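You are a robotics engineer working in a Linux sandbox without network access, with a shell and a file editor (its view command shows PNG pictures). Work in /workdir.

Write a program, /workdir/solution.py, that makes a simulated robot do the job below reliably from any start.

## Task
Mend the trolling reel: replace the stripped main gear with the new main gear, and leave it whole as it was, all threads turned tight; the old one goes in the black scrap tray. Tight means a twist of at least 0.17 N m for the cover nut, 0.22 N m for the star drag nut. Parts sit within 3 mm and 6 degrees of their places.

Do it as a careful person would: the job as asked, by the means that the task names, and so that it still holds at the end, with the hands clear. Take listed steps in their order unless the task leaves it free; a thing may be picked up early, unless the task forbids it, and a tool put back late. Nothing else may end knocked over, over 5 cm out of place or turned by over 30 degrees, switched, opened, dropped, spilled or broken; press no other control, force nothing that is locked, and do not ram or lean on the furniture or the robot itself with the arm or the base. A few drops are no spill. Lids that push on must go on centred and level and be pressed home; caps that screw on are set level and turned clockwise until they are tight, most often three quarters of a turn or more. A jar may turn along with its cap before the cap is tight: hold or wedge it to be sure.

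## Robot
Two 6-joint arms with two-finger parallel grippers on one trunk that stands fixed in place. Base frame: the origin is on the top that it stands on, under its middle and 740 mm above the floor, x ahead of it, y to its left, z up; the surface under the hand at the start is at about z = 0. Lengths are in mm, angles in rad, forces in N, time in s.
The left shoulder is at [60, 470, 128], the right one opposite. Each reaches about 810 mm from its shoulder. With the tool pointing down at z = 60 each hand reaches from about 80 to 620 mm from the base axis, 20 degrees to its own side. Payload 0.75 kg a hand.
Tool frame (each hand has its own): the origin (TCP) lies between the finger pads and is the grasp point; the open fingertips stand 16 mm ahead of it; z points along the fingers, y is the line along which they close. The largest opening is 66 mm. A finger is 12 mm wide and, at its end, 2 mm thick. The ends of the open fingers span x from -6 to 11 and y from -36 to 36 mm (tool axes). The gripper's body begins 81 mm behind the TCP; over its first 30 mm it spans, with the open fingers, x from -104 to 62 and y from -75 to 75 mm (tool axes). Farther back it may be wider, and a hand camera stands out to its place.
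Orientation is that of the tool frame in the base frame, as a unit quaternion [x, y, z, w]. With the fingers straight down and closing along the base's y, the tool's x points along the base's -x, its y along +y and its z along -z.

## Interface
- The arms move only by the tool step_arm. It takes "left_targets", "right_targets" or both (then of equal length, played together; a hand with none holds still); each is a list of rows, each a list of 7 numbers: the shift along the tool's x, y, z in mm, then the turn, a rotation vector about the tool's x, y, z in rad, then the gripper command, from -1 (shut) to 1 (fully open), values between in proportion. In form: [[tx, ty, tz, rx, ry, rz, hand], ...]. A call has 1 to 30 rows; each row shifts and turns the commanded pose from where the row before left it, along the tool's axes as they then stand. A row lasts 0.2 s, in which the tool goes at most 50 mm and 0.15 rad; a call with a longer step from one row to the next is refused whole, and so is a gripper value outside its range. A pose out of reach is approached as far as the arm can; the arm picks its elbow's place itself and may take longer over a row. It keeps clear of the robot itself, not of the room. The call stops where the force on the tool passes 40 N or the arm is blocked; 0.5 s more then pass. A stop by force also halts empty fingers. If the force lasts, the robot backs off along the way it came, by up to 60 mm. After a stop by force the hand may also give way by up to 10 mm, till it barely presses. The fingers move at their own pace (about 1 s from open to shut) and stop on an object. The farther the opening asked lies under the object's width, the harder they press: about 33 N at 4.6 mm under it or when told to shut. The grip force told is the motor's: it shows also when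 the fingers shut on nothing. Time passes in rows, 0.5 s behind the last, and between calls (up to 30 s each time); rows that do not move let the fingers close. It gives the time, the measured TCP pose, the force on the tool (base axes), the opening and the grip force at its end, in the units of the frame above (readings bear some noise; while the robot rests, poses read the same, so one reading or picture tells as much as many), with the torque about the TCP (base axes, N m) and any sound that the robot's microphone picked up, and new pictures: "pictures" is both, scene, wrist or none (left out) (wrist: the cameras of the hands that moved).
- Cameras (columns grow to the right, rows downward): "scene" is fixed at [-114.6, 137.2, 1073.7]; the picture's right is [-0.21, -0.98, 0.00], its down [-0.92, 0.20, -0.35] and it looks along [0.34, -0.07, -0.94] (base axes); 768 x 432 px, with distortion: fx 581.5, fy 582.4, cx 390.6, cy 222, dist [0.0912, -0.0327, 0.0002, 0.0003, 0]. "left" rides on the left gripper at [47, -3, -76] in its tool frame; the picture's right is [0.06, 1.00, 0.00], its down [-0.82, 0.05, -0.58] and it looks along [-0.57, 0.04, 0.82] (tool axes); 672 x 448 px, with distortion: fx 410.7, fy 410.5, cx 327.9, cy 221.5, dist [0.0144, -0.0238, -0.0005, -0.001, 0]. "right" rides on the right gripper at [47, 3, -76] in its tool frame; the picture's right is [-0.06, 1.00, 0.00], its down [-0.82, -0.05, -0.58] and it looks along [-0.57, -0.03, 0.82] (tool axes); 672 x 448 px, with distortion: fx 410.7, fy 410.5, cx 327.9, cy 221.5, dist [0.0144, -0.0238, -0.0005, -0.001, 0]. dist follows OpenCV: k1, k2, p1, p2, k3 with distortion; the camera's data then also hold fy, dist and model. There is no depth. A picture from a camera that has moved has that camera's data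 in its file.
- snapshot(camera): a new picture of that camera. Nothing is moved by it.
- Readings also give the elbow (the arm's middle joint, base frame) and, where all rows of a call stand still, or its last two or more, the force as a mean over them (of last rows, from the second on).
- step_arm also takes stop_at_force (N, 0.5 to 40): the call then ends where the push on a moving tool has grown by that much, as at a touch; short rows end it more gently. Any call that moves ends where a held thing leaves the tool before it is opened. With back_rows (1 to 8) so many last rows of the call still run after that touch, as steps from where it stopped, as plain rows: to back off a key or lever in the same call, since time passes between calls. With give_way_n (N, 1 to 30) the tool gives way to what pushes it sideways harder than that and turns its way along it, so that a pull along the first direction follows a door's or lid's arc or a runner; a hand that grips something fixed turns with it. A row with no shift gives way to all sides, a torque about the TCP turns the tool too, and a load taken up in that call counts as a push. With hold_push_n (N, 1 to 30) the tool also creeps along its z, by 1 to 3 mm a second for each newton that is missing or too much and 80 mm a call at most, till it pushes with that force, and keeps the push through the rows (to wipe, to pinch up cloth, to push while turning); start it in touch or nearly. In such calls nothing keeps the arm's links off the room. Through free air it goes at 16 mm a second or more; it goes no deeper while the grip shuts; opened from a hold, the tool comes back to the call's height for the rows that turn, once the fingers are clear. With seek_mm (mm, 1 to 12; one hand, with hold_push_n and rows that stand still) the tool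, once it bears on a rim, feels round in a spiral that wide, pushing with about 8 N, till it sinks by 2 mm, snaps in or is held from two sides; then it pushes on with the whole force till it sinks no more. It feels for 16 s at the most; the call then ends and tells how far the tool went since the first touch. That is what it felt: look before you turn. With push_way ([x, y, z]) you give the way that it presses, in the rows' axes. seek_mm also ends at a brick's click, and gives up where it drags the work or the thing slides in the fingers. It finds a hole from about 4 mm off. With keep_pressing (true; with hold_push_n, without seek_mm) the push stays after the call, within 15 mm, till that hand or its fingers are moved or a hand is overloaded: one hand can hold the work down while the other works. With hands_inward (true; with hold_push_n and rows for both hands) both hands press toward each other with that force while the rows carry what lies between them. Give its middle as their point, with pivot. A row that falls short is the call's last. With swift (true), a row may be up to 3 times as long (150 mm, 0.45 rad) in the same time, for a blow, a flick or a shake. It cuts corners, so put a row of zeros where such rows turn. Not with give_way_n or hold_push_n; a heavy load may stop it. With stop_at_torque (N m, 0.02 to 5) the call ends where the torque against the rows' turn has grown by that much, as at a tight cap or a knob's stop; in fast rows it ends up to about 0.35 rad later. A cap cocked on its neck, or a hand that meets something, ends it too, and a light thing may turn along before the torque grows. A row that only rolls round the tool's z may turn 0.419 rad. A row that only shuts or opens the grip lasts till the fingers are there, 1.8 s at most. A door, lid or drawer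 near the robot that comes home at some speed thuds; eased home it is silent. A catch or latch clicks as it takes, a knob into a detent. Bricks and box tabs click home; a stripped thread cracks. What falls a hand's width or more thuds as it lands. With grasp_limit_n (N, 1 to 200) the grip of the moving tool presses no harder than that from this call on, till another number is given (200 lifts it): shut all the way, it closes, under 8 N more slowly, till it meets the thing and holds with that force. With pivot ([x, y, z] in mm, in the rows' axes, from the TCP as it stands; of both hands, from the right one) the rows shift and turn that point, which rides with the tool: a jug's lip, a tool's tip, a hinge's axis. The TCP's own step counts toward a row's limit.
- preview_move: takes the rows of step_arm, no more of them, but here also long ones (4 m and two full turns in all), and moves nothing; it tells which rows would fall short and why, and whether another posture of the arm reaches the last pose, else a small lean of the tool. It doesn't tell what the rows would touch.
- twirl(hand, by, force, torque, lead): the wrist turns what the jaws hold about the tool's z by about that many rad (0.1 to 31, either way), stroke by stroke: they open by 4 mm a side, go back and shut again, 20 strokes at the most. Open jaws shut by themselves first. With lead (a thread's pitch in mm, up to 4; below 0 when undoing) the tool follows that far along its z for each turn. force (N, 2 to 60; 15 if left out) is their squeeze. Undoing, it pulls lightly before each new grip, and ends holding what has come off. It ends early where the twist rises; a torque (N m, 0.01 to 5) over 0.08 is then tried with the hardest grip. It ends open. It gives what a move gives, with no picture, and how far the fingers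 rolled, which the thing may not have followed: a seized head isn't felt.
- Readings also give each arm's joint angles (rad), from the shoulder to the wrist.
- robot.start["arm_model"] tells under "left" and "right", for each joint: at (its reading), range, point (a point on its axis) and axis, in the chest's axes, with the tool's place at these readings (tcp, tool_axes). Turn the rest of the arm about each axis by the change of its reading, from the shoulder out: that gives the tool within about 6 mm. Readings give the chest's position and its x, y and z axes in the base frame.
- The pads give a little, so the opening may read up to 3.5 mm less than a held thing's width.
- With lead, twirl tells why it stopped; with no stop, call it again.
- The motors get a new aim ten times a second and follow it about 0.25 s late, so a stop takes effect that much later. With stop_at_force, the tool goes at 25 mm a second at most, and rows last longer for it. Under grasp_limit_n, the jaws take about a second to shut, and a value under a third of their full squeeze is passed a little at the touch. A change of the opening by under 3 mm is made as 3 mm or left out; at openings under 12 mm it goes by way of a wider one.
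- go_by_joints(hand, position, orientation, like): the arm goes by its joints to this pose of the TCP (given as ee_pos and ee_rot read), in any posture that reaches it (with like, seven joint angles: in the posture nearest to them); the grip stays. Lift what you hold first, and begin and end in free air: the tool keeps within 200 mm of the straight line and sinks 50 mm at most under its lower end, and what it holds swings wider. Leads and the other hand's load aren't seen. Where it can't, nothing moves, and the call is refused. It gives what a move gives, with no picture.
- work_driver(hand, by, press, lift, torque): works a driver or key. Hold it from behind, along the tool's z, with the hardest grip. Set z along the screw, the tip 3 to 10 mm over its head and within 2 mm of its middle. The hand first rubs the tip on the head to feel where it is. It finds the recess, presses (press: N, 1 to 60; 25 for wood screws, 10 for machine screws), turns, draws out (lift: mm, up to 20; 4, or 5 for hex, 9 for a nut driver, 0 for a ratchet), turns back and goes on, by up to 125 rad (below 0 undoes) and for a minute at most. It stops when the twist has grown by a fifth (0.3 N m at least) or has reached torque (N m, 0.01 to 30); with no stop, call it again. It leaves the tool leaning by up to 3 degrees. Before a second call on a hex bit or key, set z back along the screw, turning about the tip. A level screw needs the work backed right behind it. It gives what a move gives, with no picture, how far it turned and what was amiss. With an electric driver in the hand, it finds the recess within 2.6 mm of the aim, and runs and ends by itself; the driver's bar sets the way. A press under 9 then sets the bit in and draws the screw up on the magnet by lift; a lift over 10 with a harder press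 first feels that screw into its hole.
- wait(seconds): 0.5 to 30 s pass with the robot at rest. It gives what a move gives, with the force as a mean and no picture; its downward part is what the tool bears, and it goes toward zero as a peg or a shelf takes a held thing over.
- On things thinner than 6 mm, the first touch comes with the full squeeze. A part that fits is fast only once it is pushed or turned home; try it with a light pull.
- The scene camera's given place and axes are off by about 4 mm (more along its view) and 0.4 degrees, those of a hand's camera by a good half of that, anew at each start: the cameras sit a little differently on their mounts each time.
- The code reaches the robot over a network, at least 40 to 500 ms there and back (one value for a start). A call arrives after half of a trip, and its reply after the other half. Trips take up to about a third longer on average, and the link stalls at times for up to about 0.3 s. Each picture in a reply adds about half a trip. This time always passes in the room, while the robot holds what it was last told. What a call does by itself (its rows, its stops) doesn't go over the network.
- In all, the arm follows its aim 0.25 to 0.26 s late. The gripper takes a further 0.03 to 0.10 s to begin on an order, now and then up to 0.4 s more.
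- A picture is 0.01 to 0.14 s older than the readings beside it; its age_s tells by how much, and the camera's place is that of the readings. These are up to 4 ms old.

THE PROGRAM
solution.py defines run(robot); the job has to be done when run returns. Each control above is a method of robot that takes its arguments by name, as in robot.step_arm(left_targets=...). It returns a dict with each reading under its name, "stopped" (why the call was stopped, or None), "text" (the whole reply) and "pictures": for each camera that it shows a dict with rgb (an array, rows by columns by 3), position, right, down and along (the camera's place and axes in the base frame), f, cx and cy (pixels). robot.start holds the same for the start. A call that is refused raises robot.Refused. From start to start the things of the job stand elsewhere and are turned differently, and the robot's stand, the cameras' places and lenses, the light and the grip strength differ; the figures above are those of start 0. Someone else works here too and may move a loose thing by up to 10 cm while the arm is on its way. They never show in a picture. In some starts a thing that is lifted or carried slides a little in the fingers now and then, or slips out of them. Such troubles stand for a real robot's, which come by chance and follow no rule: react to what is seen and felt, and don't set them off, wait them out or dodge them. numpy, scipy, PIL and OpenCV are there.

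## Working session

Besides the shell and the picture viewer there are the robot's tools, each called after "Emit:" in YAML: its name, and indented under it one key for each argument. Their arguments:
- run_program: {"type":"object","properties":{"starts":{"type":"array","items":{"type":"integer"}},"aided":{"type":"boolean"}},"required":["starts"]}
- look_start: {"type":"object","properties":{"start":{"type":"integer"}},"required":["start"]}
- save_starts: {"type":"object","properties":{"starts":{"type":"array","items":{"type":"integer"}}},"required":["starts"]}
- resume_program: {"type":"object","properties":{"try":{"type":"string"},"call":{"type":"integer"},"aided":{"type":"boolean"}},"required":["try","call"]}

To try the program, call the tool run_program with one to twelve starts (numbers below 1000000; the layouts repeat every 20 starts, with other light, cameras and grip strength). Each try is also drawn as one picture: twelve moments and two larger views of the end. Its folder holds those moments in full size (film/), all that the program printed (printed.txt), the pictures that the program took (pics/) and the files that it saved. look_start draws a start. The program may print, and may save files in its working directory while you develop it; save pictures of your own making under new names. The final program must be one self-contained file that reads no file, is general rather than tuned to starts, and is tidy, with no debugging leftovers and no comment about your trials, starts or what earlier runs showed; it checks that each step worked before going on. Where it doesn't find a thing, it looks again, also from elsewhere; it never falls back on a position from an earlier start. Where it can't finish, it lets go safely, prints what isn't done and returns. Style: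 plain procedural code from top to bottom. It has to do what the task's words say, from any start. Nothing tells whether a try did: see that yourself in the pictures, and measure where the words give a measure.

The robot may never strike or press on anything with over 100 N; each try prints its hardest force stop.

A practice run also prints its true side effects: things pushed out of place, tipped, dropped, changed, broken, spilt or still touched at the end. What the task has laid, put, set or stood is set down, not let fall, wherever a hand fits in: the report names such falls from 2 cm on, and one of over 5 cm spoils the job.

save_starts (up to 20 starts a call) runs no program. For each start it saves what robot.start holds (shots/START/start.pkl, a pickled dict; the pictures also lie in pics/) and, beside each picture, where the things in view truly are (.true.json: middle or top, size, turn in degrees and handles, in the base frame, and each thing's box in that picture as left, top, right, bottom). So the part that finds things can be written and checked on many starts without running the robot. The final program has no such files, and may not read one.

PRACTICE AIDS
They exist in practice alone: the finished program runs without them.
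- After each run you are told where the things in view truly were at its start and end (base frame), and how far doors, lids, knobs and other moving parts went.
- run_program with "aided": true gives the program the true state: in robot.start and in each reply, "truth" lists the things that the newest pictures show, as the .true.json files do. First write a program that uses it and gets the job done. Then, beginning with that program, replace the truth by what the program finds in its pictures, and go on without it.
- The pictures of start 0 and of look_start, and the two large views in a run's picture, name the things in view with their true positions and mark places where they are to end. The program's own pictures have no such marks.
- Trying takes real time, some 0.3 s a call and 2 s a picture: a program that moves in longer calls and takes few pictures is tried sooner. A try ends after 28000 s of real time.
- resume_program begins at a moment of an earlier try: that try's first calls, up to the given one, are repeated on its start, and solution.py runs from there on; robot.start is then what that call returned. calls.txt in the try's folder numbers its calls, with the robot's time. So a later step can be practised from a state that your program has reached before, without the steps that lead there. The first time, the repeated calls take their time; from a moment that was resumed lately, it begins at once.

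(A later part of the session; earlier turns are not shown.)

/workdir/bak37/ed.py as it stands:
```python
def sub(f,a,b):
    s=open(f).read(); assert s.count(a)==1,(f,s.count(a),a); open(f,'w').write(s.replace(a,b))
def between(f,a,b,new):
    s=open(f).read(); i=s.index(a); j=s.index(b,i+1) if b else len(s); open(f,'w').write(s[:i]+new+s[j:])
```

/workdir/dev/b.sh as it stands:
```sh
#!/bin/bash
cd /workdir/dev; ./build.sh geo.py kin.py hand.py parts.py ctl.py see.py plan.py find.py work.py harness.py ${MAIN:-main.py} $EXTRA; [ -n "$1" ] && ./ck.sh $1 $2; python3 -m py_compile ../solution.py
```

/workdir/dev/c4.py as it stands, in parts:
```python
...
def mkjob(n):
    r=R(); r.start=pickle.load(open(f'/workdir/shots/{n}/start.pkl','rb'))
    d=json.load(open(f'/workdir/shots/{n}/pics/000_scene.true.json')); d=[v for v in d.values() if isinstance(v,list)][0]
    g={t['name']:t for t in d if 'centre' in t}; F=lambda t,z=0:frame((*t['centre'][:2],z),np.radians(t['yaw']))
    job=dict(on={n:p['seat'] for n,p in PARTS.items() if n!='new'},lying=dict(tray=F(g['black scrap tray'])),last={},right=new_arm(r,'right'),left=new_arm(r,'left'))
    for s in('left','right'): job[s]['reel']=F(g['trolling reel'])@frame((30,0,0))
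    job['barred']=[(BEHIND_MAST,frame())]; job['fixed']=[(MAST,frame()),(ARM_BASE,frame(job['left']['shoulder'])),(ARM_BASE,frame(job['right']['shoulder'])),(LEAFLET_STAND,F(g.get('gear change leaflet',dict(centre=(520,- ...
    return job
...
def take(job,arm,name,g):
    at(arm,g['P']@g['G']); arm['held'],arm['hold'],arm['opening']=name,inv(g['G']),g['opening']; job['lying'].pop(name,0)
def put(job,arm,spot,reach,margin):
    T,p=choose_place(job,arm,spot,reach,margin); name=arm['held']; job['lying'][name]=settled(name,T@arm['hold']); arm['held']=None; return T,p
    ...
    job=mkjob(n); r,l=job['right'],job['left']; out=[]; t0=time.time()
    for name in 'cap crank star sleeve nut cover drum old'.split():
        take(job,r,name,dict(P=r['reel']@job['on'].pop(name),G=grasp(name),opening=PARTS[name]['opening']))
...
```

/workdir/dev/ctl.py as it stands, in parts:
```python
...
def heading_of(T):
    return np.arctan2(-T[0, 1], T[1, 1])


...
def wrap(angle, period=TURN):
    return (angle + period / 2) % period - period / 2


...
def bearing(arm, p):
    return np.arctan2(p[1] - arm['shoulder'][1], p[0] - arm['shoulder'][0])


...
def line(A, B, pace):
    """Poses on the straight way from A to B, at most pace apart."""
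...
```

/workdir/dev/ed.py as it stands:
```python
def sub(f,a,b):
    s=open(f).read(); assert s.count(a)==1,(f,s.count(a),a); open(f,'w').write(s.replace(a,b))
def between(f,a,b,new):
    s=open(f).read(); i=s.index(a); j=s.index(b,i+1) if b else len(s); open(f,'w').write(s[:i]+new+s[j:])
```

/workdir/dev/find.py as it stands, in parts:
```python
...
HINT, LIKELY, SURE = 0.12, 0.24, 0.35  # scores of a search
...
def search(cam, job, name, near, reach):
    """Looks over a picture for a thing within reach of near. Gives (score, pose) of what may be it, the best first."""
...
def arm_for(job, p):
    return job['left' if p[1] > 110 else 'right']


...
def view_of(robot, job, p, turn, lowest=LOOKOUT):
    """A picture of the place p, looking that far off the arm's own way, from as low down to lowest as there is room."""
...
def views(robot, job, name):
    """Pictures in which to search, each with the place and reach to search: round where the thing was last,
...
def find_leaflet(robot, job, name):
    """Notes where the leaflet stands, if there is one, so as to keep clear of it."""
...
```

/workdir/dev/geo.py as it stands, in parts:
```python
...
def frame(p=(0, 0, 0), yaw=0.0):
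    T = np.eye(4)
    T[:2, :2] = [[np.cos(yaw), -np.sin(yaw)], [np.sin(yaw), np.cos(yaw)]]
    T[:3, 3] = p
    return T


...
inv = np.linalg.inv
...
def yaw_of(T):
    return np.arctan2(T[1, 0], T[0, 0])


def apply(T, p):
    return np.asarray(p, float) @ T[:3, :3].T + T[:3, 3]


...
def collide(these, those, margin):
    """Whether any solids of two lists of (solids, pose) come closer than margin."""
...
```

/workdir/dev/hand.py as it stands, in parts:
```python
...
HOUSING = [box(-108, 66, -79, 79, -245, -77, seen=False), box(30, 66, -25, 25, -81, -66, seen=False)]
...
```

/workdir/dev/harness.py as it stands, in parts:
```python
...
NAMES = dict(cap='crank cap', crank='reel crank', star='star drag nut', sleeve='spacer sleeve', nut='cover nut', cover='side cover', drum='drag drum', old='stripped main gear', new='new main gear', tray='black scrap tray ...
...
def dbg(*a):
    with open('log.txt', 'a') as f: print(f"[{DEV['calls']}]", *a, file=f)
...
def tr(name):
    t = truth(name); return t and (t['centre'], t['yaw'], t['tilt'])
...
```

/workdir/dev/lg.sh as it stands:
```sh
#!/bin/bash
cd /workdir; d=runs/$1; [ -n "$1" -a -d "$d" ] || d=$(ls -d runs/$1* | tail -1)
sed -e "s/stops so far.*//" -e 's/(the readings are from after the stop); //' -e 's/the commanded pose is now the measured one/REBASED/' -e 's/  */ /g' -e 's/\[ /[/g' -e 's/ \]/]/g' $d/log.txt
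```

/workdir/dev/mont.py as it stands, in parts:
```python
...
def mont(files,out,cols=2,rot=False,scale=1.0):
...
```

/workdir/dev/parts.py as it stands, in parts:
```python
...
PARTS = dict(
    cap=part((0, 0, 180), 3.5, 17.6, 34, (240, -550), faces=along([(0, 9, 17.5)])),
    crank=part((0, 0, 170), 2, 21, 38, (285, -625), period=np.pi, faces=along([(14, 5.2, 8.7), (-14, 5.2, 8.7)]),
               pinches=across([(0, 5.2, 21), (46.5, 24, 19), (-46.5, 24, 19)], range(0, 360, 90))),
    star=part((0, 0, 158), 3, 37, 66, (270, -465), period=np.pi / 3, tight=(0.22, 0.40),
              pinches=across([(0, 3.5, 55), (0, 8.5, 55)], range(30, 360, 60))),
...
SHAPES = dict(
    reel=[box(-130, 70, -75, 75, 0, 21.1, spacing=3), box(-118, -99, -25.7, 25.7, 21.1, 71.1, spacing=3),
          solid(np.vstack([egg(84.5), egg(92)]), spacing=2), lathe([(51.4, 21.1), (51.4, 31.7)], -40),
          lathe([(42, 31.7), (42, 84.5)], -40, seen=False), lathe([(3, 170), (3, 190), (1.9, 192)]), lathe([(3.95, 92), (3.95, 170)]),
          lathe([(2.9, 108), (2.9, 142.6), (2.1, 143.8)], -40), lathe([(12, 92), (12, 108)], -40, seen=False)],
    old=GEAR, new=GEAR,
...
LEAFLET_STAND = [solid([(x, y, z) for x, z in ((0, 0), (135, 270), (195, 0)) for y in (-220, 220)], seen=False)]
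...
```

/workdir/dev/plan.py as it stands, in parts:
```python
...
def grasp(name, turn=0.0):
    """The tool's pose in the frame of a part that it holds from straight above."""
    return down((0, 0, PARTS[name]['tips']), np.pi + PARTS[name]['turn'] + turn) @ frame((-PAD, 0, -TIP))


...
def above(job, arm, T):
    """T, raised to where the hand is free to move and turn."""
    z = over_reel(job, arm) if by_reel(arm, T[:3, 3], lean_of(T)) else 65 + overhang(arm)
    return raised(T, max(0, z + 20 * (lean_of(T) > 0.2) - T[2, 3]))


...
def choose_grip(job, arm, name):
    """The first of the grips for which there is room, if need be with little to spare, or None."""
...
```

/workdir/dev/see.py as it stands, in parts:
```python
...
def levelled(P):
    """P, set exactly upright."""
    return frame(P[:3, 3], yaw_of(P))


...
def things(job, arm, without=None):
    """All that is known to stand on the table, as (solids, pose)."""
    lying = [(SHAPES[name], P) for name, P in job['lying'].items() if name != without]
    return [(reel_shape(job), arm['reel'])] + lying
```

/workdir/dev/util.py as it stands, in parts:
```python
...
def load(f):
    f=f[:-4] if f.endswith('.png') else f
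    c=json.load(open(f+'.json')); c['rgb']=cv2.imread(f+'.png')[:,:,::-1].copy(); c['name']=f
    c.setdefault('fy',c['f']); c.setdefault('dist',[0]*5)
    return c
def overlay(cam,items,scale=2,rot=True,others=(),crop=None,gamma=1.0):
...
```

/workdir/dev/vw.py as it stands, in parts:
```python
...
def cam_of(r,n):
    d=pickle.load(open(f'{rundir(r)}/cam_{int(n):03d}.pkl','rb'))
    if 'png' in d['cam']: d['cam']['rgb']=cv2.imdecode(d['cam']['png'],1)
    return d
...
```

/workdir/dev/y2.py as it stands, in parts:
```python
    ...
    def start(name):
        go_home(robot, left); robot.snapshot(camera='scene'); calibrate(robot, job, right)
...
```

```bash
cd /workdir/dev; export OMP_NUM_THREADS=1; cat > c8.py <<'E'
from c4 import *
def clear(items,obs):
    lo,hi=-5,60
    for _ in range(7):
        m=(lo+hi)/2
        if collide(items,obs,m): hi=m
        else: lo=m
    return round(lo)
M=float(sys.argv[1])
for n in range(20):
    job=mkjob(n); r,l=job['right'],job['left']; out=[]
    for name in 'cap crank star sleeve nut cover drum old'.split():
        take(job,r,name,dict(P=r['reel']@job['on'].pop(name),G=grasp(name),opening=PARTS[name]['opening']))
        s=PARTS[name]['spot'] if name!='old' else job['lying']['tray'][:3,3]+(0,0,4)
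        T,p=put(job,r,s,*((150,M) if name!='old' else (20,1)))
        tn=wrap(heading_of(T)-bearing(r,p))
        if np.abs(p-s).max()>0 or abs(tn)>.01: out.append((name,(p-s)[:2].tolist(),round(float(tn),1)))
    job['lying']['new']=job['new']
    g=choose_grip(job,l,'new'); take(job,l,'new',g)
    c=apply(l['reel'],(-30,0,0)); s=np.array([c[0]+130,0,0]); T,p=put(job,l,s,250,M)
    g=choose_grip(job,r,'new')
    for tag,arm,Q in (('L',l,T),('R',r,g['P']@g['G'])):
        way=line(Q,above(job,arm,Q),20)+[Q]; hand=[(HOUSING,P) for P in way]
        out.append('%s h%.1f reel %d leaflet %d'%(tag,heading_of(Q),clear(hand,things(job,arm)[:1]),clear(hand,job['fixed'][3:])))
    print(n,(p-s)[:2],*out,flush=True)
E
python3 c8.py 7; grep -h LEAFLET ../runs/03[5-7]*/log.txt | cut -c1-110 | head -18
```

```text
0 [0. 0.] L h-1.2 reel 13 leaflet 13 R h1.3 reel 13 leaflet 13
1 [0. 0.] L h-1.0 reel 19 leaflet 43 R h1.0 reel 22 leaflet 51
2 [0. 0.] L h-1.1 reel 13 leaflet 49 R h1.1 reel 13 leaflet 59
3 [0. 0.] L h-1.3 reel 13 leaflet 13 R h1.1 reel 13 leaflet 11
4 [0. 0.] L h-1.1 reel 13 leaflet 22 R h1.1 reel 13 leaflet 30
5 [0. 0.] L h-1.1 reel 13 leaflet 58 R h1.1 reel 13 leaflet 58
6 [0. 0.] L h-1.5 reel 13 leaflet 12 R h1.4 reel 13 leaflet 15
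7 [0. 0.] L h-1.3 reel 13 leaflet 12 R h1.1 reel 13 leaflet 6
8 [0. 0.] L h-1.1 reel 13 leaflet 15 R h1.1 reel 13 leaflet 18
9 [0. 0.] L h-1.1 reel 13 leaflet 21 R h1.1 reel 13 leaflet 17
10 [0. 0.] L h-1.1 reel 13 leaflet 17 R h1.1 reel 13 leaflet 25
11 [0. 0.] L h-1.1 reel 13 leaflet 9 R h1.1 reel 13 leaflet 11
12 [0. 0.] L h-1.1 reel 13 leaflet 27 R h1.1 reel 13 leaflet 37
13 [0. 0.] L h-1.1 reel 13 leaflet 14 R h1.1 reel 13 leaflet 4
14 [0. 0.] L h-1.0 reel 13 leaflet 34 R h1.0 reel 13 leaflet 36
15 [0. 0.] L h-1.0 reel 13 leaflet 47 R h1.0 reel 13 leaflet 51
16 [0. 0.] L h-1.0 reel 13 leaflet 21 R h1.0 reel 13 leaflet 21
17 [0. 0.] L h-1.0 reel 13 leaflet 14 R h1.0 reel 13 leaflet 10
18 [0. 0.] L h-1.1 reel 13 leaflet 30 R h1.1 reel 13 leaflet 32
19 [0. 0.] L h-1.1 reel 13 leaflet 44 R h1.1 reel 13 leaflet 45
[16] LEAFLET [ 557.04 -190.49   -0.83] 0.8628700441072581 ([556.0, -193.0, 133.0], -90.0, 0)
[15] LEAFLET [519.52 -91.35  -0.46] -7.348250550891964 ([514.0, -99.0, 133.0], -96.0, 0)
[15] LEAFLET [471.14 -81.26   0.32] -6.228761602726543 ([462.0, -72.0, 133.0], -95.0, 0)
[16] LEAFLET [536.32 -48.13   0.22] -3.737877657299909 ([521.0, -45.0, 133.0], -94.0, 0)
[15] LEAFLET [515.56 -99.94   0.23] -1.1316532423931198 ([505.0, -95.0, 133.0], -91.0, 0)
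[15] LEAFLET [456.75 -94.49  -0.42] -4.659136131158445 ([447.0, -93.0, 133.0], -95.0, 0)
[15] LEAFLET [484.21 -95.91   0.05] -4.99663476571629 ([468.0, -102.0, 133.0], -93.0, 0)
[15] LEAFLET [503.32 -76.23  -0.06] -1.317232910170009 ([504.0, -87.0, 133.0], -92.0, 0)
[15] LEAFLET [473.68 -91.55  -0.11] 2.7607643618648186 ([471.0, -102.0, 133.0], -88.0, 0)
[15] LEAFLET [ 512.5  -147.72    0.02] -3.8842297950573896 ([503.0, -148.0, 133.0], -94.0, 0)
[15] LEAFLET [499.92 -44.61  -0.34] -1.8344239423034485 ([502.0, -42.0, 133.0], -91.0, 0)
[15] LEAFLET [509.15 -97.1   -0.19] -4.1690725291770665 ([511.0, -102.0, 133.0], -95.0, 0)
[15] LEAFLET [462.64 -26.76  -1.75] 5.7090715457510575 ([464.0, -34.0, 133.0], -85.0, 0)
[15] LEAFLET [566.03 -90.85  -0.3 ] -0.47404640375480644 ([565.0, -97.0, 133.0], -91.0, 0)
[15] LEAFLET [570.09 -50.27  -0.19] -2.070591249966866 ([570.0, -55.0, 133.0], -92.0, 0)
[15] LEAFLET [ 517.75 -121.08   -0.09] -1.27094876438664 ([525.0, -120.0, 133.0], -90.0, 0)
[15] LEAFLET [449.1    1.91   0.43] 9.303008104597014 ([550.0, -71.0, 133.0], -88.0, 0)
[15] LEAFLET [507.72 -83.5   -0.4 ] -1.6175948108753395 ([502.0, -84.0, 133.0], -91.0, 0)
```

```bash
cd /workdir/dev; export OMP_NUM_THREADS=1; for r in 037_start137 037_start136 037_start135 036_start127; do ./lg.sh $r | grep -E 'search (leaflet|reel|tray)' | cut -c1-170; done; python3 - <<'E'
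from vw import *
ims=[]
for r in ('037_start137','037_start135'):
    d=cam_of(r,15); c=d['cam']; t=d['truths']['gear change leaflet']; print(c['T'][:3,3],c['T'][:3,2],d['tag'])
    P=frame((*t['centre'][:2],0),np.radians(t['yaw'])+np.pi/2)@frame((-96.5,0,0))
    ims.append(overlay(c,[(SHAPES['leaflet'],c['show'][0][1]),(SHAPES['leaflet'],inv(c['T'])@P)],1.2)[::-1,::-1].copy())
mont(ims,'/workdir/v/a.png',2)
E
cat t9.py t10.py | head -40
```

```text
[3] search reel 0.39 [245. -14. 0.] 0; 0.39 [245. -14. 1.] 0; 0.37 [244. -13. 1.] 0; cpu 28
[15] search leaflet 0.27 [354. -14. 0.] 0; 0.26 [479. -88. -0.] 0; 0.25 [481. -89. -1.] 0; cpu 31
[16] search tray 0.51 [270. -234. -0.] 0; 0.49 [271. -235. -0.] 0; 0.40 [267. -232. 0.] 0; cpu 34
[18] search tray 0.50 [256. -225. -2.] 0; 0.50 [256. -225. -1.] 0; 0.49 [256. -225. -2.] 0; cpu 35
[3] search reel 0.40 [201. -39. -1.] 0; 0.40 [201. -39. -1.] 0; 0.40 [201. -39. -1.] 0; cpu 28
[15] search leaflet 0.28 [421. -119. 0.] 0; 0.19 [555. -48. 0.] 0; 0.16 [248. -201. 0.] 0; cpu 31
[16] search tray 0.51 [157. -284. -0.] 0; 0.47 [157. -285. -0.] 0; 0.33 [195. 215. -0.] 0; cpu 32
[18] search tray 0.47 [158. -282. -3.] 0; 0.46 [158. -282. -3.] 0; 0.46 [158. -282. -3.] 0; cpu 33
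[3] search reel 0.40 [205. -11. -1.] 0; 0.39 [205. -11. -1.] 0; 0.17 [206. -13. -0.] 0; cpu 52
[15] search leaflet 0.40 [474. -47. -0.] 0; 0.40 [474. -47. -0.] 0; 0.40 [474. -47. -0.] 0; cpu 54
[16] search tray 0.48 [208. -212. -0.] 0; 0.45 [207. -212. 0.] 0; 0.42 [208. -211. 0.] 0; cpu 56
[18] search tray 0.27 [213. -226. -2.] 0; 0.13 [213. -192. -2.] 0; 0.12 [212. -191. -3.] 0; cpu 57
[20] search tray 0.37 [211. -226. -2.] 0; 0.34 [211. -226. -1.] 0; 0.23 [206. -226. 3.] 0; cpu 58
[3] search reel 0.43 [191. -20. -1.] 0; 0.43 [191. -20. -1.] 0; 0.43 [191. -20. -1.] 0; cpu 42
[15] search leaflet 0.35 [388. -88. 0.] 0; 0.35 [386. -89. 0.] 0; 0.21 [523. -80. 0.] 0; cpu 44
[16] search tray 0.55 [149. -234. 0.] 0; 0.26 [142. -235. 0.] 0; 0.22 [142. -229. -0.] 0; cpu 46
[18] search tray 0.37 [145. -237. -1.] 0; 0.37 [145. -237. -1.] 0; 0.35 [146. -237. -0.] 0; cpu 47
[-292.2  605.7  343.9] [ 0.62 -0.76 -0.19] search leaflet
[ -36.3  193.  1060.5] [ 0.32 -0.12 -0.94] search leaflet
from t2 import *
import json
for f in sorted(glob.glob('/workdir/runs/03[234]*/'))[int(sys.argv[1])::2]:
    r=f.split('/')[-2]
    for g in sorted(glob.glob(f+'cam_0[01]*.pkl')):
        d,c,job=load_search(r,int(g[-7:-4]))
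        if d['tag']=='search tray' and not c['hand']: break
    t=time.process_time(); o=search(c,job,'leaflet',np.array([250.,0,0]),480); tr=d['truths'].get('gear change leaflet')
    print(r,tr and (tr['centre'][:2],tr['yaw']+90),*['%.2f %s %.0f;' % (s, apply(P,(96.5,0,0)).round(), np.degrees(yaw_of(P))) for s, P in o[:4]],round(time.process_time()-t,1))
from t2 import *
H=float(sys.argv[1]); top=int(sys.argv[2])
piece = solid([(x + 0.51 * z, y, z) for x in (0, 1) for y in (-210, 210) for z in (0, H)], 6)
FAR_SHAPES['leaflet']=NEAR_SHAPES['leaflet']=[dict(piece, edges=piece['edges'][piece['edges'][:, 2] < H-1+5*top])]
out=[]
for f in sorted(glob.glob('/workdir/runs/03[234]*/')):
    r=f.split('/')[-2]
    for g in sorted(glob.glob(f+'cam_0[01]*.pkl')):
        d,c,job=load_search(r,int(g[-7:-4]))
        if d['tag']=='search tray' and not c['hand']: break
    o=search(c,job,'leaflet',np.array([250.,0,0]),480); tr=d['truths'].get('gear change leaflet')
    e=[(s,(apply(P,(96.5,0,0))[:2]-tr['centre'][:2])) for s,P in o]
    good=[(s,v) for s,v in e if np.abs(v).max()<30]; bad=[s for s,v in e if np.abs(v).max()>=30]
    out.append('%s %s/%.2f'%(r[9:],'%.2f(%d,%d)'%(good[0][0],*good[0][1]) if good else '-',max(bad,default=0)))
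print(H,top,*out,sep=' | ')
```

View /workdir/v/a.png

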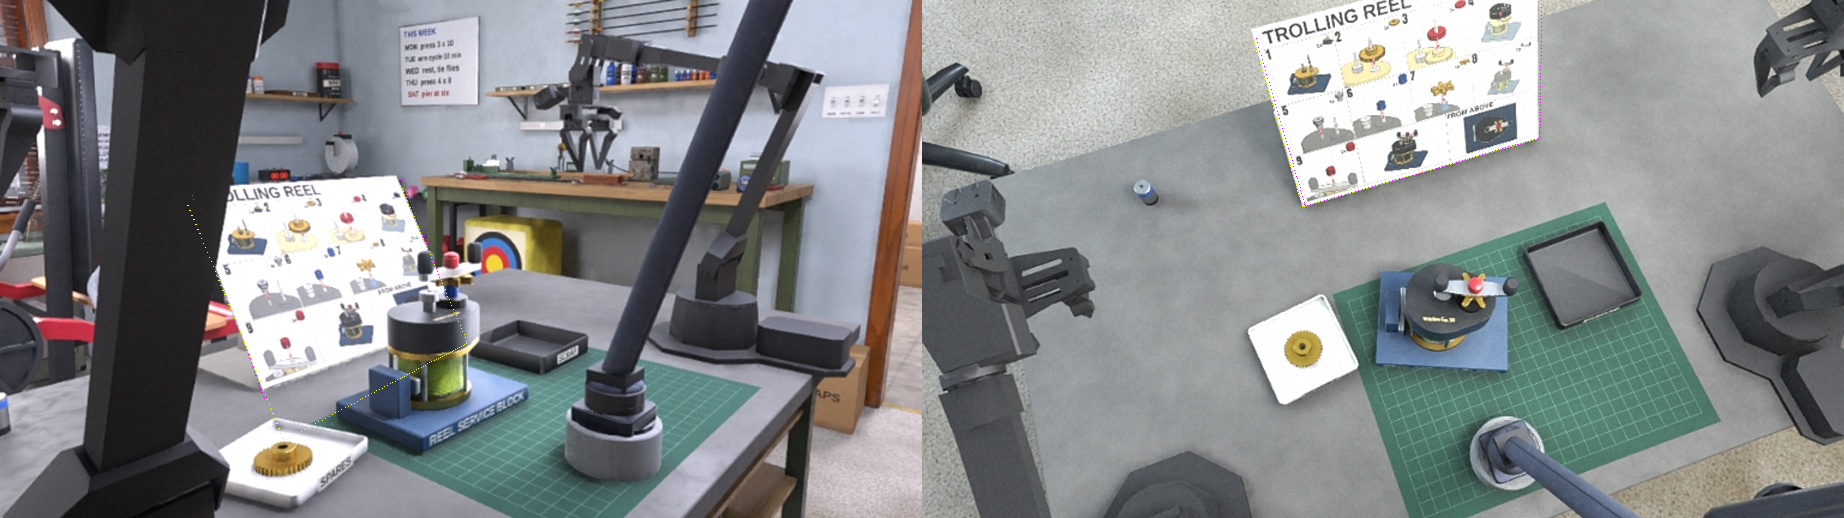

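```bash
cd /workdir/dev; export OMP_NUM_THREADS=1; python3 - <<'E'
from ed import *
between('find.py','def find_leaflet','def look_closely','''def find_leaflet(robot, job, name):
    """Notes where the leaflet stands, if there is one, so as to keep clear of it. A hand's camera has the last word."""
    for cam, near, reach in views(robot, job, name):
        for hint, P in search(cam, job, name, near, reach)[:1]:
            if hint > HINT:
                p = apply(P, (-130, 0, 0))
                cam = view_of(robot, job, p, yaw_of(P) - bearing(arm_for(job, p), p))
                for score, Q in search(cam, job, name, P[:3, 3], 260)[:1]:
                    if score > LIKELY:
                        dbg('LEAFLET', apply(Q, (96.5, 0, 0)), np.degrees(yaw_of(Q)), tr(NAMES['leaflet']))  #D
                        return job['fixed'].append((LEAFLET_STAND, levelled(Q)))
    return None


''')
E
echo 'del STEPS[2:]
def withdraw(robot, job): pass' > only2.py; EXTRA=only2.py ./b.sh; python3 - <<'E'
import json,glob,pickle
for n in range(20):
    s=pickle.load(open(f'/workdir/shots/{n}/start.pkl','rb')); print(n,[round(v) for v in s['pictures']['scene']['position']],end='; ')
E
```

```text
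0 [-115, 137, 1074]; 1 [-64, 102, 1113]; 2 [-23, 92, 1104]; 3 [-284, -548, 664]; 4 [-242, 612, 642]; 5 [-102, 109, 1140]; 6 [-43, -28, 1018]; 7 [-387, 661, 656]; 8 [-97, 117, 1086]; 9 [-97, 281, 1060]; 10 [-65, 13, 1106]; 11 [-110, -44, 965]; 12 [-84, 172, 1085]; 13 [-244, 717, 713]; 14 [-58, 159, 1081]; 15 [-166, -246, 1282]; 16 [-245, -154, 1390]; 17 [-274, 615, 368]; 18 [-229, -166, 1393]; 19 [-106, 121, 1065]; 
```

Emit:
run_program:
  starts: [137,136,135,2,3,5,7,9,10,13,18,19]
  aided: true

```text
start 137: the program ran to its end; ended at 185 s after 69 calls; force stops 0; side effects: none; picture: runs/040_start137/film.png
truly, at the start (base frame, mm): trolling reel middle [233.0, 27.0, 96.0], turned -91.0 degrees; new main gear middle [257.0, 236.0, 13.0], turned -74.0 degrees; side cover middle [233.0, 25.0, 117.0], turned -91.0 degrees; spacer sleeve middle [232.0, -3.0, 150.0], turned -91.0 degrees; reel crank middle [232.0, -3.0, 187.0], turned -91.0 degrees; cover nut middle [233.0, 37.0, 142.0], turned -91.0 degrees; star drag nut middle [232.0, -3.0, 164.0], turned -91.0 degrees; crank cap middle [232.0, -3.0, 189.0], turned -91.0 degrees; black scrap tray top [260.0, -224.0, 4.0], turned -89.0 degrees; black scrap tray middle [260.0, -224.0, 15.0], turned -89.0 degrees; gear change leaflet middle [550.0, -71.0, 133.0], turned -88.0 degrees; white spares tray middle [257.0, 236.0, 8.0], turned -74.0 degrees
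truly, at the end (base frame, mm): trolling reel middle [233.0, 27.0, 96.0], turned -91.0 degrees; new main gear middle [257.0, 236.0, 13.0], turned -74.0 degrees; side cover middle [233.0, 25.0, 117.0], turned -91.0 degrees; spacer sleeve middle [232.0, -3.0, 150.0], turned -91.0 degrees; reel crank middle [232.0, -3.0, 187.0], turned -91.0 degrees; cover nut middle [233.0, 37.0, 142.0], turned -91.0 degrees; star drag nut middle [232.0, -3.0, 164.0], turned -91.0 degrees; crank cap middle [232.0, -3.0, 189.0], turned -91.0 degrees; black scrap tray top [260.0, -224.0, 4.0], turned -89.0 degrees; black scrap tray middle [260.0, -224.0, 15.0], turned -89.0 degrees; white spares tray middle [257.0, 236.0, 8.0], turned -74.0 degrees; decoy motor middle [580.0, 390.0, 27.0], turned 102.0 degrees
The reel is mended.

start 136: the program ran to its end; ended at 215 s after 72 calls; force stops 0; side effects: none; picture: runs/040_start136/film.png
truly, at the start (base frame, mm): trolling reel middle [203.0, -9.0, 96.0], turned -79.0 degrees; new main gear middle [218.0, 235.0, 13.0], turned -78.0 degrees; side cover middle [203.0, -11.0, 117.0], turned -79.0 degrees; spacer sleeve middle [208.0, -39.0, 150.0], turned -79.0 degrees; reel crank middle [208.0, -39.0, 187.0], turned -79.0 degrees; cover nut middle [201.0, 0.0, 142.0], turned -79.0 degrees; star drag nut middle [208.0, -39.0, 164.0], turned -79.0 degrees; crank cap middle [208.0, -39.0, 189.0], turned -79.0 degrees; black scrap tray top [168.0, -281.0, 4.0], turned -88.0 degrees; black scrap tray middle [168.0, -281.0, 15.0], turned -88.0 degrees; gear change leaflet middle [525.0, -120.0, 133.0], turned -90.0 degrees; decoy motor middle [530.0, 340.0, 27.0], turned 102.0 degrees; white spares tray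 middle [218.0, 235.0, 8.0], turned -78.0 degrees
truly, at the end (base frame, mm): trolling reel middle [203.0, -9.0, 96.0], turned -79.0 degrees; new main gear middle [218.0, 235.0, 13.0], turned -78.0 degrees; side cover middle [203.0, -11.0, 117.0], turned -79.0 degrees; spacer sleeve middle [208.0, -39.0, 150.0], turned -79.0 degrees; reel crank middle [208.0, -39.0, 187.0], turned -79.0 degrees; cover nut middle [201.0, 0.0, 142.0], turned -79.0 degrees; star drag nut middle [208.0, -39.0, 164.0], turned -79.0 degrees; crank cap middle [208.0, -39.0, 189.0], turned -79.0 degrees; black scrap tray top [168.0, -281.0, 4.0], turned -88.0 degrees; black scrap tray middle [168.0, -281.0, 15.0], turned -88.0 degrees; decoy motor middle [530.0, 340.0, 27.0], turned 102.0 degrees
The reel is mended.

start 135: the program ran to its end; ended at 194 s after 72 calls; force stops 0; side effects: none; picture: runs/040_start135/film.png
truly, at the start (base frame, mm): trolling reel middle [217.0, 12.0, 96.0], turned -113.0 degrees; new main gear middle [249.0, 229.0, 13.0], turned -83.0 degrees; side cover middle [216.0, 10.0, 117.0], turned -113.0 degrees; reel crank middle [205.0, -16.0, 187.0], turned -113.0 degrees; cover nut middle [220.0, 21.0, 142.0], turned -113.0 degrees; star drag nut middle [205.0, -16.0, 164.0], turned -113.0 degrees; crank cap middle [205.0, -16.0, 189.0], turned -113.0 degrees; black scrap tray top [213.0, -221.0, 4.0], turned -89.0 degrees; black scrap tray middle [213.0, -221.0, 15.0], turned -89.0 degrees; gear change leaflet middle [570.0, -55.0, 133.0], turned -92.0 degrees; white spares tray middle [249.0, 229.0, 8.0], turned -83.0 degrees; decoy motor middle [580.0, 390.0, 27.0], turned 102.0 degrees
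truly, at the end (base frame, mm): trolling reel middle [217.0, 12.0, 96.0], turned -113.0 degrees; new main gear middle [249.0, 229.0, 13.0], turned -83.0 degrees; side cover middle [216.0, 10.0, 117.0], turned -113.0 degrees; reel crank middle [205.0, -16.0, 187.0], turned -113.0 degrees; cover nut middle [220.0, 21.0, 142.0], turned -113.0 degrees; star drag nut middle [205.0, -16.0, 164.0], turned -113.0 degrees; crank cap middle [205.0, -16.0, 189.0], turned -113.0 degrees; black scrap tray top [213.0, -221.0, 4.0], turned -89.0 degrees; black scrap tray middle [213.0, -221.0, 15.0], turned -89.0 degrees; decoy motor middle [580.0, 390.0, 27.0], turned 102.0 degrees
The reel is mended.

start 2: the program ran to its end; ended at 202 s after 72 calls; force stops 0; side effects: none; picture: runs/040_start2/film.png
truly, at the start (base frame, mm): trolling reel middle [167.0, -43.0, 96.0], turned -95.0 degrees; new main gear middle [213.0, 195.0, 13.0], turned -81.0 degrees; side cover middle [167.0, -45.0, 117.0], turned -95.0 degrees; reel crank middle [164.0, -72.0, 187.0], turned -95.0 degrees; cover nut middle [168.0, -33.0, 142.0], turned -95.0 degrees; star drag nut middle [164.0, -72.0, 164.0], turned -95.0 degrees; crank cap middle [164.0, -72.0, 189.0], turned -95.0 degrees; black scrap tray top [172.0, -273.0, 4.0], turned -89.0 degrees; black scrap tray middle [172.0, -273.0, 15.0], turned -89.0 degrees; decoy motor middle [530.0, 340.0, 27.0], turned 102.0 degrees; gear change leaflet middle [514.0, -99.0, 133.0], turned -96.0 degrees
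truly, at the end (base frame, mm): trolling reel middle [167.0, -43.0, 96.0], turned -95.0 degrees; new main gear middle [213.0, 195.0, 13.0], turned -81.0 degrees; side cover middle [167.0, -45.0, 117.0], turned -95.0 degrees; reel crank middle [164.0, -72.0, 187.0], turned -95.0 degrees; cover nut middle [168.0, -33.0, 142.0], turned -95.0 degrees; star drag nut middle [164.0, -72.0, 164.0], turned -95.0 degrees; crank cap middle [164.0, -72.0, 189.0], turned -95.0 degrees; black scrap tray top [172.0, -273.0, 4.0], turned -89.0 degrees; black scrap tray middle [172.0, -273.0, 15.0], turned -89.0 degrees; decoy motor middle [530.0, 340.0, 27.0], turned 102.0 degrees
The reel is mended.

start 3: the program ran to its end; ended at 195 s after 73 calls; force stops 0; side effects: none; picture: runs/040_start3/film.png
truly, at the start (base frame, mm): trolling reel middle [166.0, 41.0, 96.0], turned -98.0 degrees; new main gear middle [143.0, 267.0, 13.0], turned -99.0 degrees; side cover middle [165.0, 39.0, 117.0], turned -98.0 degrees; spacer sleeve middle [162.0, 11.0, 150.0], turned -98.0 degrees; reel crank middle [162.0, 11.0, 187.0], turned -98.0 degrees; cover nut middle [167.0, 51.0, 142.0], turned -98.0 degrees; star drag nut middle [162.0, 11.0, 164.0], turned -98.0 degrees; crank cap middle [162.0, 11.0, 189.0], turned -98.0 degrees; black scrap tray top [172.0, -240.0, 4.0], turned -96.0 degrees; gear change leaflet middle [462.0, -72.0, 133.0], turned -95.0 degrees; black scrap tray middle [172.0, -240.0, 15.0], turned -96.0 degrees; white spares tray middle [143.0, 267.0, 8.0], turned -99.0 degrees
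truly, at the end (base frame, mm): trolling reel middle [166.0, 41.0, 96.0], turned -98.0 degrees; new main gear middle [143.0, 267.0, 13.0], turned -99.0 degrees; side cover middle [165.0, 39.0, 117.0], turned -98.0 degrees; spacer sleeve middle [162.0, 11.0, 150.0], turned -98.0 degrees; reel crank middle [162.0, 11.0, 187.0], turned -98.0 degrees; cover nut middle [167.0, 51.0, 142.0], turned -98.0 degrees; star drag nut middle [162.0, 11.0, 164.0], turned -98.0 degrees; crank cap middle [162.0, 11.0, 189.0], turned -98.0 degrees; black scrap tray top [172.0, -240.0, 4.0], turned -96.0 degrees; decoy motor middle [480.0, 390.0, 27.0], turned 102.0 degrees; black scrap tray middle [172.0, -240.0, 15.0], turned -96.0 degrees; white spares tray middle [143.0, 267.0, 8.0], turned -99.0 degrees
The reel is mended.

start 5: the program ran to its end; ended at 217 s after 74 calls; force stops 0; side effects: none; picture: runs/040_start5/film.png
truly, at the start (base frame, mm): trolling reel middle [161.0, -65.0, 96.0], turned -100.0 degrees; new main gear middle [217.0, 237.0, 13.0], turned -110.0 degrees; side cover middle [160.0, -67.0, 117.0], turned -100.0 degrees; reel crank middle [155.0, -94.0, 187.0], turned -100.0 degrees; cover nut middle [162.0, -55.0, 142.0], turned -100.0 degrees; star drag nut middle [155.0, -94.0, 164.0], turned -100.0 degrees; crank cap middle [155.0, -94.0, 189.0], turned -100.0 degrees; black scrap tray top [189.0, -280.0, 4.0], turned -86.0 degrees; decoy motor middle [530.0, 340.0, 27.0], turned 102.0 degrees; black scrap tray middle [189.0, -280.0, 15.0], turned -86.0 degrees; white spares tray middle [217.0, 237.0, 8.0], turned -110.0 degrees
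truly, at the end (base frame, mm): trolling reel middle [161.0, -65.0, 96.0], turned -100.0 degrees; new main gear middle [217.0, 237.0, 13.0], turned -110.0 degrees; side cover middle [160.0, -67.0, 117.0], turned -100.0 degrees; reel crank middle [155.0, -94.0, 187.0], turned -100.0 degrees; cover nut middle [162.0, -55.0, 142.0], turned -100.0 degrees; star drag nut middle [155.0, -94.0, 164.0], turned -100.0 degrees; crank cap middle [155.0, -94.0, 189.0], turned -100.0 degrees; black scrap tray top [189.0, -280.0, 4.0], turned -86.0 degrees; black scrap tray middle [189.0, -280.0, 15.0], turned -86.0 degrees; decoy motor middle [530.0, 340.0, 27.0], turned 102.0 degrees; white spares tray middle [217.0, 237.0, 8.0], turned -110.0 degrees
The reel is mended.

start 7: the program ran to its end; ended at 205 s after 72 calls; force stops 0; side effects: none; picture: runs/040_start7/film.png
truly, at the start (base frame, mm): trolling reel middle [174.0, 7.0, 96.0], turned -75.0 degrees; new main gear middle [141.0, 279.0, 13.0], turned -59.0 degrees; side cover middle [175.0, 5.0, 117.0], turned -75.0 degrees; spacer sleeve middle [182.0, -22.0, 150.0], turned -75.0 degrees; reel crank middle [182.0, -22.0, 187.0], turned -75.0 degrees; cover nut middle [171.0, 17.0, 142.0], turned -75.0 degrees; star drag nut middle [182.0, -22.0, 164.0], turned -75.0 degrees; crank cap middle [182.0, -22.0, 189.0], turned -75.0 degrees; black scrap tray top [143.0, -233.0, 4.0], turned -89.0 degrees; gear change leaflet middle [468.0, -102.0, 133.0], turned -93.0 degrees; black scrap tray middle [143.0, -233.0, 15.0], turned -89.0 degrees; decoy motor middle [480.0, 390.0, 27.0], turned 102.0 degrees; white spares tray middle [141.0, 279.0, 8.0], turned -59.0 degrees
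truly, at the end (base frame, mm): trolling reel middle [174.0, 7.0, 96.0], turned -75.0 degrees; new main gear middle [141.0, 279.0, 13.0], turned -59.0 degrees; side cover middle [175.0, 5.0, 117.0], turned -75.0 degrees; spacer sleeve middle [182.0, -22.0, 150.0], turned -75.0 degrees; reel crank middle [182.0, -22.0, 187.0], turned -75.0 degrees; cover nut middle [171.0, 17.0, 142.0], turned -75.0 degrees; star drag nut middle [182.0, -22.0, 164.0], turned -75.0 degrees; crank cap middle [182.0, -22.0, 189.0], turned -75.0 degrees; black scrap tray top [143.0, -233.0, 4.0], turned -89.0 degrees; decoy motor middle [480.0, 390.0, 27.0], turned 102.0 degrees; black scrap tray middle [143.0, -233.0, 15.0], turned -89.0 degrees; white spares tray middle [141.0, 279.0, 8.0], turned -59.0 degrees
The reel is mended.

start 9: the program ran to its end; ended at 183 s after 64 calls; force stops 0; side effects: none; picture: runs/040_start9/film.png
truly, at the start (base frame, mm): trolling reel middle [153.0, 36.0, 96.0], turned -91.0 degrees; new main gear middle [168.0, 270.0, 13.0], turned -103.0 degrees; side cover middle [153.0, 34.0, 117.0], turned -91.0 degrees; reel crank middle [153.0, 6.0, 187.0], turned -91.0 degrees; cover nut middle [154.0, 46.0, 142.0], turned -91.0 degrees; star drag nut middle [153.0, 6.0, 164.0], turned -91.0 degrees; crank cap middle [153.0, 6.0, 189.0], turned -91.0 degrees; black scrap tray top [146.0, -231.0, 4.0], turned -92.0 degrees; gear change leaflet middle [471.0, -102.0, 133.0], turned -88.0 degrees; black scrap tray middle [146.0, -231.0, 15.0], turned -92.0 degrees; decoy motor middle [480.0, 390.0, 27.0], turned 102.0 degrees; white spares tray middle [168.0, 270.0, 8.0], turned -103.0 degrees
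truly, at the end (base frame, mm): trolling reel middle [153.0, 36.0, 96.0], turned -91.0 degrees; new main gear middle [168.0, 270.0, 13.0], turned -103.0 degrees; side cover middle [153.0, 34.0, 117.0], turned -91.0 degrees; spacer sleeve middle [153.0, 6.0, 150.0], turned -91.0 degrees; reel crank middle [153.0, 6.0, 187.0], turned -91.0 degrees; cover nut middle [154.0, 46.0, 142.0], turned -91.0 degrees; star drag nut middle [153.0, 6.0, 164.0], turned -91.0 degrees; crank cap middle [153.0, 6.0, 189.0], turned -91.0 degrees; black scrap tray top [146.0, -231.0, 4.0], turned -92.0 degrees; black scrap tray middle [146.0, -231.0, 15.0], turned -92.0 degrees; decoy motor middle [480.0, 390.0, 27.0], turned 102.0 degrees; gear change leaflet middle [471.0, -102.0, 133.0], turned -88.0 degrees; white spares tray middle [168.0, 270.0, 8.0], turned -103.0 degrees
The reel is mended.

start 10: the program ran to its end; ended at 201 s after 74 calls; force stops 0; side effects: none; picture: runs/040_start10/film.png
truly, at the start (base frame, mm): trolling reel middle [192.0, -54.0, 96.0], turned -66.0 degrees; new main gear middle [181.0, 231.0, 13.0], turned -119.0 degrees; side cover middle [193.0, -56.0, 117.0], turned -66.0 degrees; reel crank middle [205.0, -82.0, 187.0], turned -66.0 degrees; cover nut middle [188.0, -45.0, 142.0], turned -66.0 degrees; star drag nut middle [205.0, -82.0, 164.0], turned -66.0 degrees; crank cap middle [205.0, -82.0, 189.0], turned -66.0 degrees; black scrap tray top [191.0, -275.0, 4.0], turned -89.0 degrees; black scrap tray middle [191.0, -275.0, 15.0], turned -89.0 degrees; gear change leaflet middle [503.0, -148.0, 133.0], turned -94.0 degrees; decoy motor middle [530.0, 340.0, 27.0], turned 102.0 degrees; white spares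 tray middle [181.0, 231.0, 8.0], turned -119.0 degrees
truly, at the end (base frame, mm): trolling reel middle [192.0, -54.0, 96.0], turned -66.0 degrees; new main gear middle [181.0, 231.0, 13.0], turned -119.0 degrees; side cover middle [193.0, -56.0, 117.0], turned -66.0 degrees; reel crank middle [205.0, -82.0, 187.0], turned -66.0 degrees; cover nut middle [188.0, -45.0, 142.0], turned -66.0 degrees; star drag nut middle [205.0, -82.0, 164.0], turned -66.0 degrees; crank cap middle [205.0, -82.0, 189.0], turned -66.0 degrees; black scrap tray top [191.0, -275.0, 4.0], turned -89.0 degrees; black scrap tray middle [191.0, -275.0, 15.0], turned -89.0 degrees; decoy motor middle [530.0, 340.0, 27.0], turned 102.0 degrees; gear change leaflet middle [503.0, -148.0, 133.0], turned -94.0 degrees
The reel is mended.

start 13: the program ran to its end; ended at 212 s after 72 calls; force stops 0; side effects: none; picture: runs/040_start13/film.png
truly, at the start (base frame, mm): trolling reel middle [157.0, 6.0, 96.0], turned -91.0 degrees; new main gear middle [172.0, 286.0, 13.0], turned -85.0 degrees; side cover middle [157.0, 4.0, 117.0], turned -91.0 degrees; spacer sleeve middle [156.0, -24.0, 150.0], turned -91.0 degrees; reel crank middle [156.0, -24.0, 187.0], turned -91.0 degrees; cover nut middle [157.0, 16.0, 142.0], turned -91.0 degrees; star drag nut middle [156.0, -24.0, 164.0], turned -91.0 degrees; crank cap middle [156.0, -24.0, 189.0], turned -91.0 degrees; black scrap tray top [150.0, -231.0, 4.0], turned -88.0 degrees; gear change leaflet middle [464.0, -34.0, 133.0], turned -85.0 degrees; black scrap tray middle [150.0, -231.0, 15.0], turned -88.0 degrees; decoy motor middle [480.0, 390.0, 27.0], turned 102.0 degrees; white spares tray middle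 [172.0, 286.0, 8.0], turned -85.0 degrees
truly, at the end (base frame, mm): trolling reel middle [157.0, 6.0, 96.0], turned -91.0 degrees; new main gear middle [172.0, 286.0, 13.0], turned -85.0 degrees; side cover middle [157.0, 4.0, 117.0], turned -91.0 degrees; spacer sleeve middle [156.0, -24.0, 150.0], turned -91.0 degrees; reel crank middle [156.0, -24.0, 187.0], turned -91.0 degrees; cover nut middle [157.0, 16.0, 142.0], turned -91.0 degrees; star drag nut middle [156.0, -24.0, 164.0], turned -91.0 degrees; crank cap middle [156.0, -24.0, 189.0], turned -91.0 degrees; black scrap tray top [150.0, -231.0, 4.0], turned -88.0 degrees; decoy motor middle [480.0, 390.0, 27.0], turned 102.0 degrees; black scrap tray middle [150.0, -231.0, 15.0], turned -88.0 degrees; white spares tray middle [172.0, 286.0, 8.0], turned -85.0 degrees
The reel is mended.

start 18: the program ran to its end; ended at 193 s after 73 calls; force stops 0; side effects: none; picture: runs/040_start18/film.png
truly, at the start (base frame, mm): trolling reel middle [173.0, -68.0, 96.0], turned -78.0 degrees; new main gear middle [193.0, 199.0, 13.0], turned -113.0 degrees; side cover middle [174.0, -70.0, 117.0], turned -78.0 degrees; reel crank middle [180.0, -97.0, 187.0], turned -78.0 degrees; cover nut middle [171.0, -58.0, 142.0], turned -78.0 degrees; star drag nut middle [180.0, -97.0, 164.0], turned -78.0 degrees; crank cap middle [180.0, -97.0, 189.0], turned -78.0 degrees; black scrap tray top [191.0, -276.0, 4.0], turned -86.0 degrees; black scrap tray middle [191.0, -276.0, 15.0], turned -86.0 degrees; decoy motor middle [530.0, 340.0, 27.0], turned 102.0 degrees; gear change leaflet middle [502.0, -84.0, 133.0], turned -91.0 degrees; white spares tray middle [193.0, 199.0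, 8.0], turned -113.0 degrees
truly, at the end (base frame, mm): trolling reel middle [173.0, -68.0, 96.0], turned -78.0 degrees; new main gear middle [193.0, 199.0, 13.0], turned -113.0 degrees; side cover middle [174.0, -70.0, 117.0], turned -78.0 degrees; reel crank middle [180.0, -97.0, 187.0], turned -78.0 degrees; cover nut middle [171.0, -58.0, 142.0], turned -78.0 degrees; star drag nut middle [180.0, -97.0, 164.0], turned -78.0 degrees; crank cap middle [180.0, -97.0, 189.0], turned -78.0 degrees; black scrap tray top [191.0, -276.0, 4.0], turned -86.0 degrees; black scrap tray middle [191.0, -276.0, 15.0], turned -86.0 degrees; decoy motor middle [530.0, 340.0, 27.0], turned 102.0 degrees
The reel is mended.

start 19: the program ran to its end; ended at 173 s after 62 calls; force stops 0; side effects: none; picture: runs/040_start19/film.png
truly, at the start (base frame, mm): trolling reel middle [143.0, -13.0, 96.0], turned -86.0 degrees; new main gear middle [150.0, 275.0, 13.0], turned -111.0 degrees; side cover middle [143.0, -15.0, 117.0], turned -86.0 degrees; reel crank middle [145.0, -43.0, 187.0], turned -86.0 degrees; cover nut middle [143.0, -3.0, 142.0], turned -86.0 degrees; star drag nut middle [145.0, -43.0, 164.0], turned -86.0 degrees; crank cap middle [145.0, -43.0, 189.0], turned -86.0 degrees; black scrap tray top [170.0, -226.0, 4.0], turned -90.0 degrees; black scrap tray middle [170.0, -226.0, 15.0], turned -90.0 degrees; decoy motor middle [480.0, 390.0, 27.0], turned 102.0 degrees; gear change leaflet middle [485.0, -31.0, 133.0], turned -90.0 degrees; white spares tray middle [150.0, 275.0, 8.0], turned -111.0 degrees
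truly, at the end (base frame, mm): trolling reel middle [143.0, -13.0, 96.0], turned -86.0 degrees; new main gear middle [150.0, 275.0, 13.0], turned -111.0 degrees; side cover middle [143.0, -15.0, 117.0], turned -86.0 degrees; reel crank middle [145.0, -43.0, 187.0], turned -86.0 degrees; cover nut middle [143.0, -3.0, 142.0], turned -86.0 degrees; star drag nut middle [145.0, -43.0, 164.0], turned -86.0 degrees; crank cap middle [145.0, -43.0, 189.0], turned -86.0 degrees; black scrap tray top [170.0, -226.0, 4.0], turned -90.0 degrees; decoy motor middle [480.0, 390.0, 27.0], turned 102.0 degrees; black scrap tray middle [170.0, -226.0, 15.0], turned -90.0 degrees; gear change leaflet middle [485.0, -31.0, 133.0], turned -90.0 degrees; white spares tray middle [150.0, 275.0, 8.0], turned -111.0 degrees
The reel is mended.
```

```bash
cd /workdir/dev; export OMP_NUM_THREADS=1; L=""; for s in 137 136 135 2 3 5 7 9 10 13 18 19; do ./lg.sh 040_start$s | grep -E 'search leaflet' | sed -n 2p | sed 's/; cpu.*//' | cut -c1-120; ./lg.sh 040_start$s | grep LEAFLET; L="$L 040_start$s:$(./lg.sh 040_start$s | grep -E 'search leaflet' | sed -n 2p | tr -d '[' | cut -d']' -f1)"; done; echo $L > /tmp/leaf.txt; python3 vw.py $(echo $L | cut -d' ' -f1-6) -o -c 3 -s 0.8
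```

```text
[17] search leaflet 0.22 [458. -79. 0.] 0; 0.22 [459. -78. -0.] 0; 0.22 [459. -78. -0.] 0
[17] search leaflet 0.22 [416. -120. -0.] 0; 0.18 [416. -125. -0.] 0; 0.18 [417. -91. -0.] 0
[17] search leaflet 0.21 [480. -21. 0.] 0; 0.19 [479. -61. -0.] 0; 0.17 [489. 53. -0.] 0
[17] search leaflet 0.16 [420. -110. -0.] 0; 0.16 [427. -94. -0.] 0; 0.16 [556. -182. 0.] 0
[17] search leaflet 0.23 [476. -4. 0.] 0; 0.21 [476. -2. 0.] 0; 0.19 [471. -54. 0.] 0
[17] search leaflet 0.19 [419. 15. -0.] 0; 0.16 [411. -53. -0.] 0; 0.14 [409. -64. 0.] 0
[17] search leaflet 0.20 [376. -110. 0.] 0; 0.17 [377. -84. -0.] 0; 0.17 [377. -85. 0.] 0
[17] search leaflet 0.21 [521. -30. 0.] 0; 0.17 [379. -80. 0.] 0; 0.16 [379. -62. -0.] 0
[64] LEAFLET [476.96 -123.58 -0.14] 1.200514786046947 ([471.0, -102.0, 133.0], -88.0, 0)
[17] search leaflet 0.21 [416. -141. 0.] 0; 0.21 [417. -141. 0.] 0; 0.21 [416. -141. 0.] 0
[17] search leaflet 0.17 [485. -174. -0.] 0; 0.11 [482. -146. -0.] 0; 0.11 [487. -201. -0.] 0
[17] search leaflet 0.17 [557. 8. 0.] 0; 0.15 [417. 43. -0.] 0; 0.15 [411. -72. -0.] 0
[18] search leaflet 0.19 [543. 33. 0.] 0; 0.16 [394. -4. 0.] 0; 0.15 [394. -40. 0.] 0
[62] LEAFLET [489.66 -51.35 0.01] -1.1293344987102871 ([485.0, -31.0, 133.0], -90.0, 0)
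```

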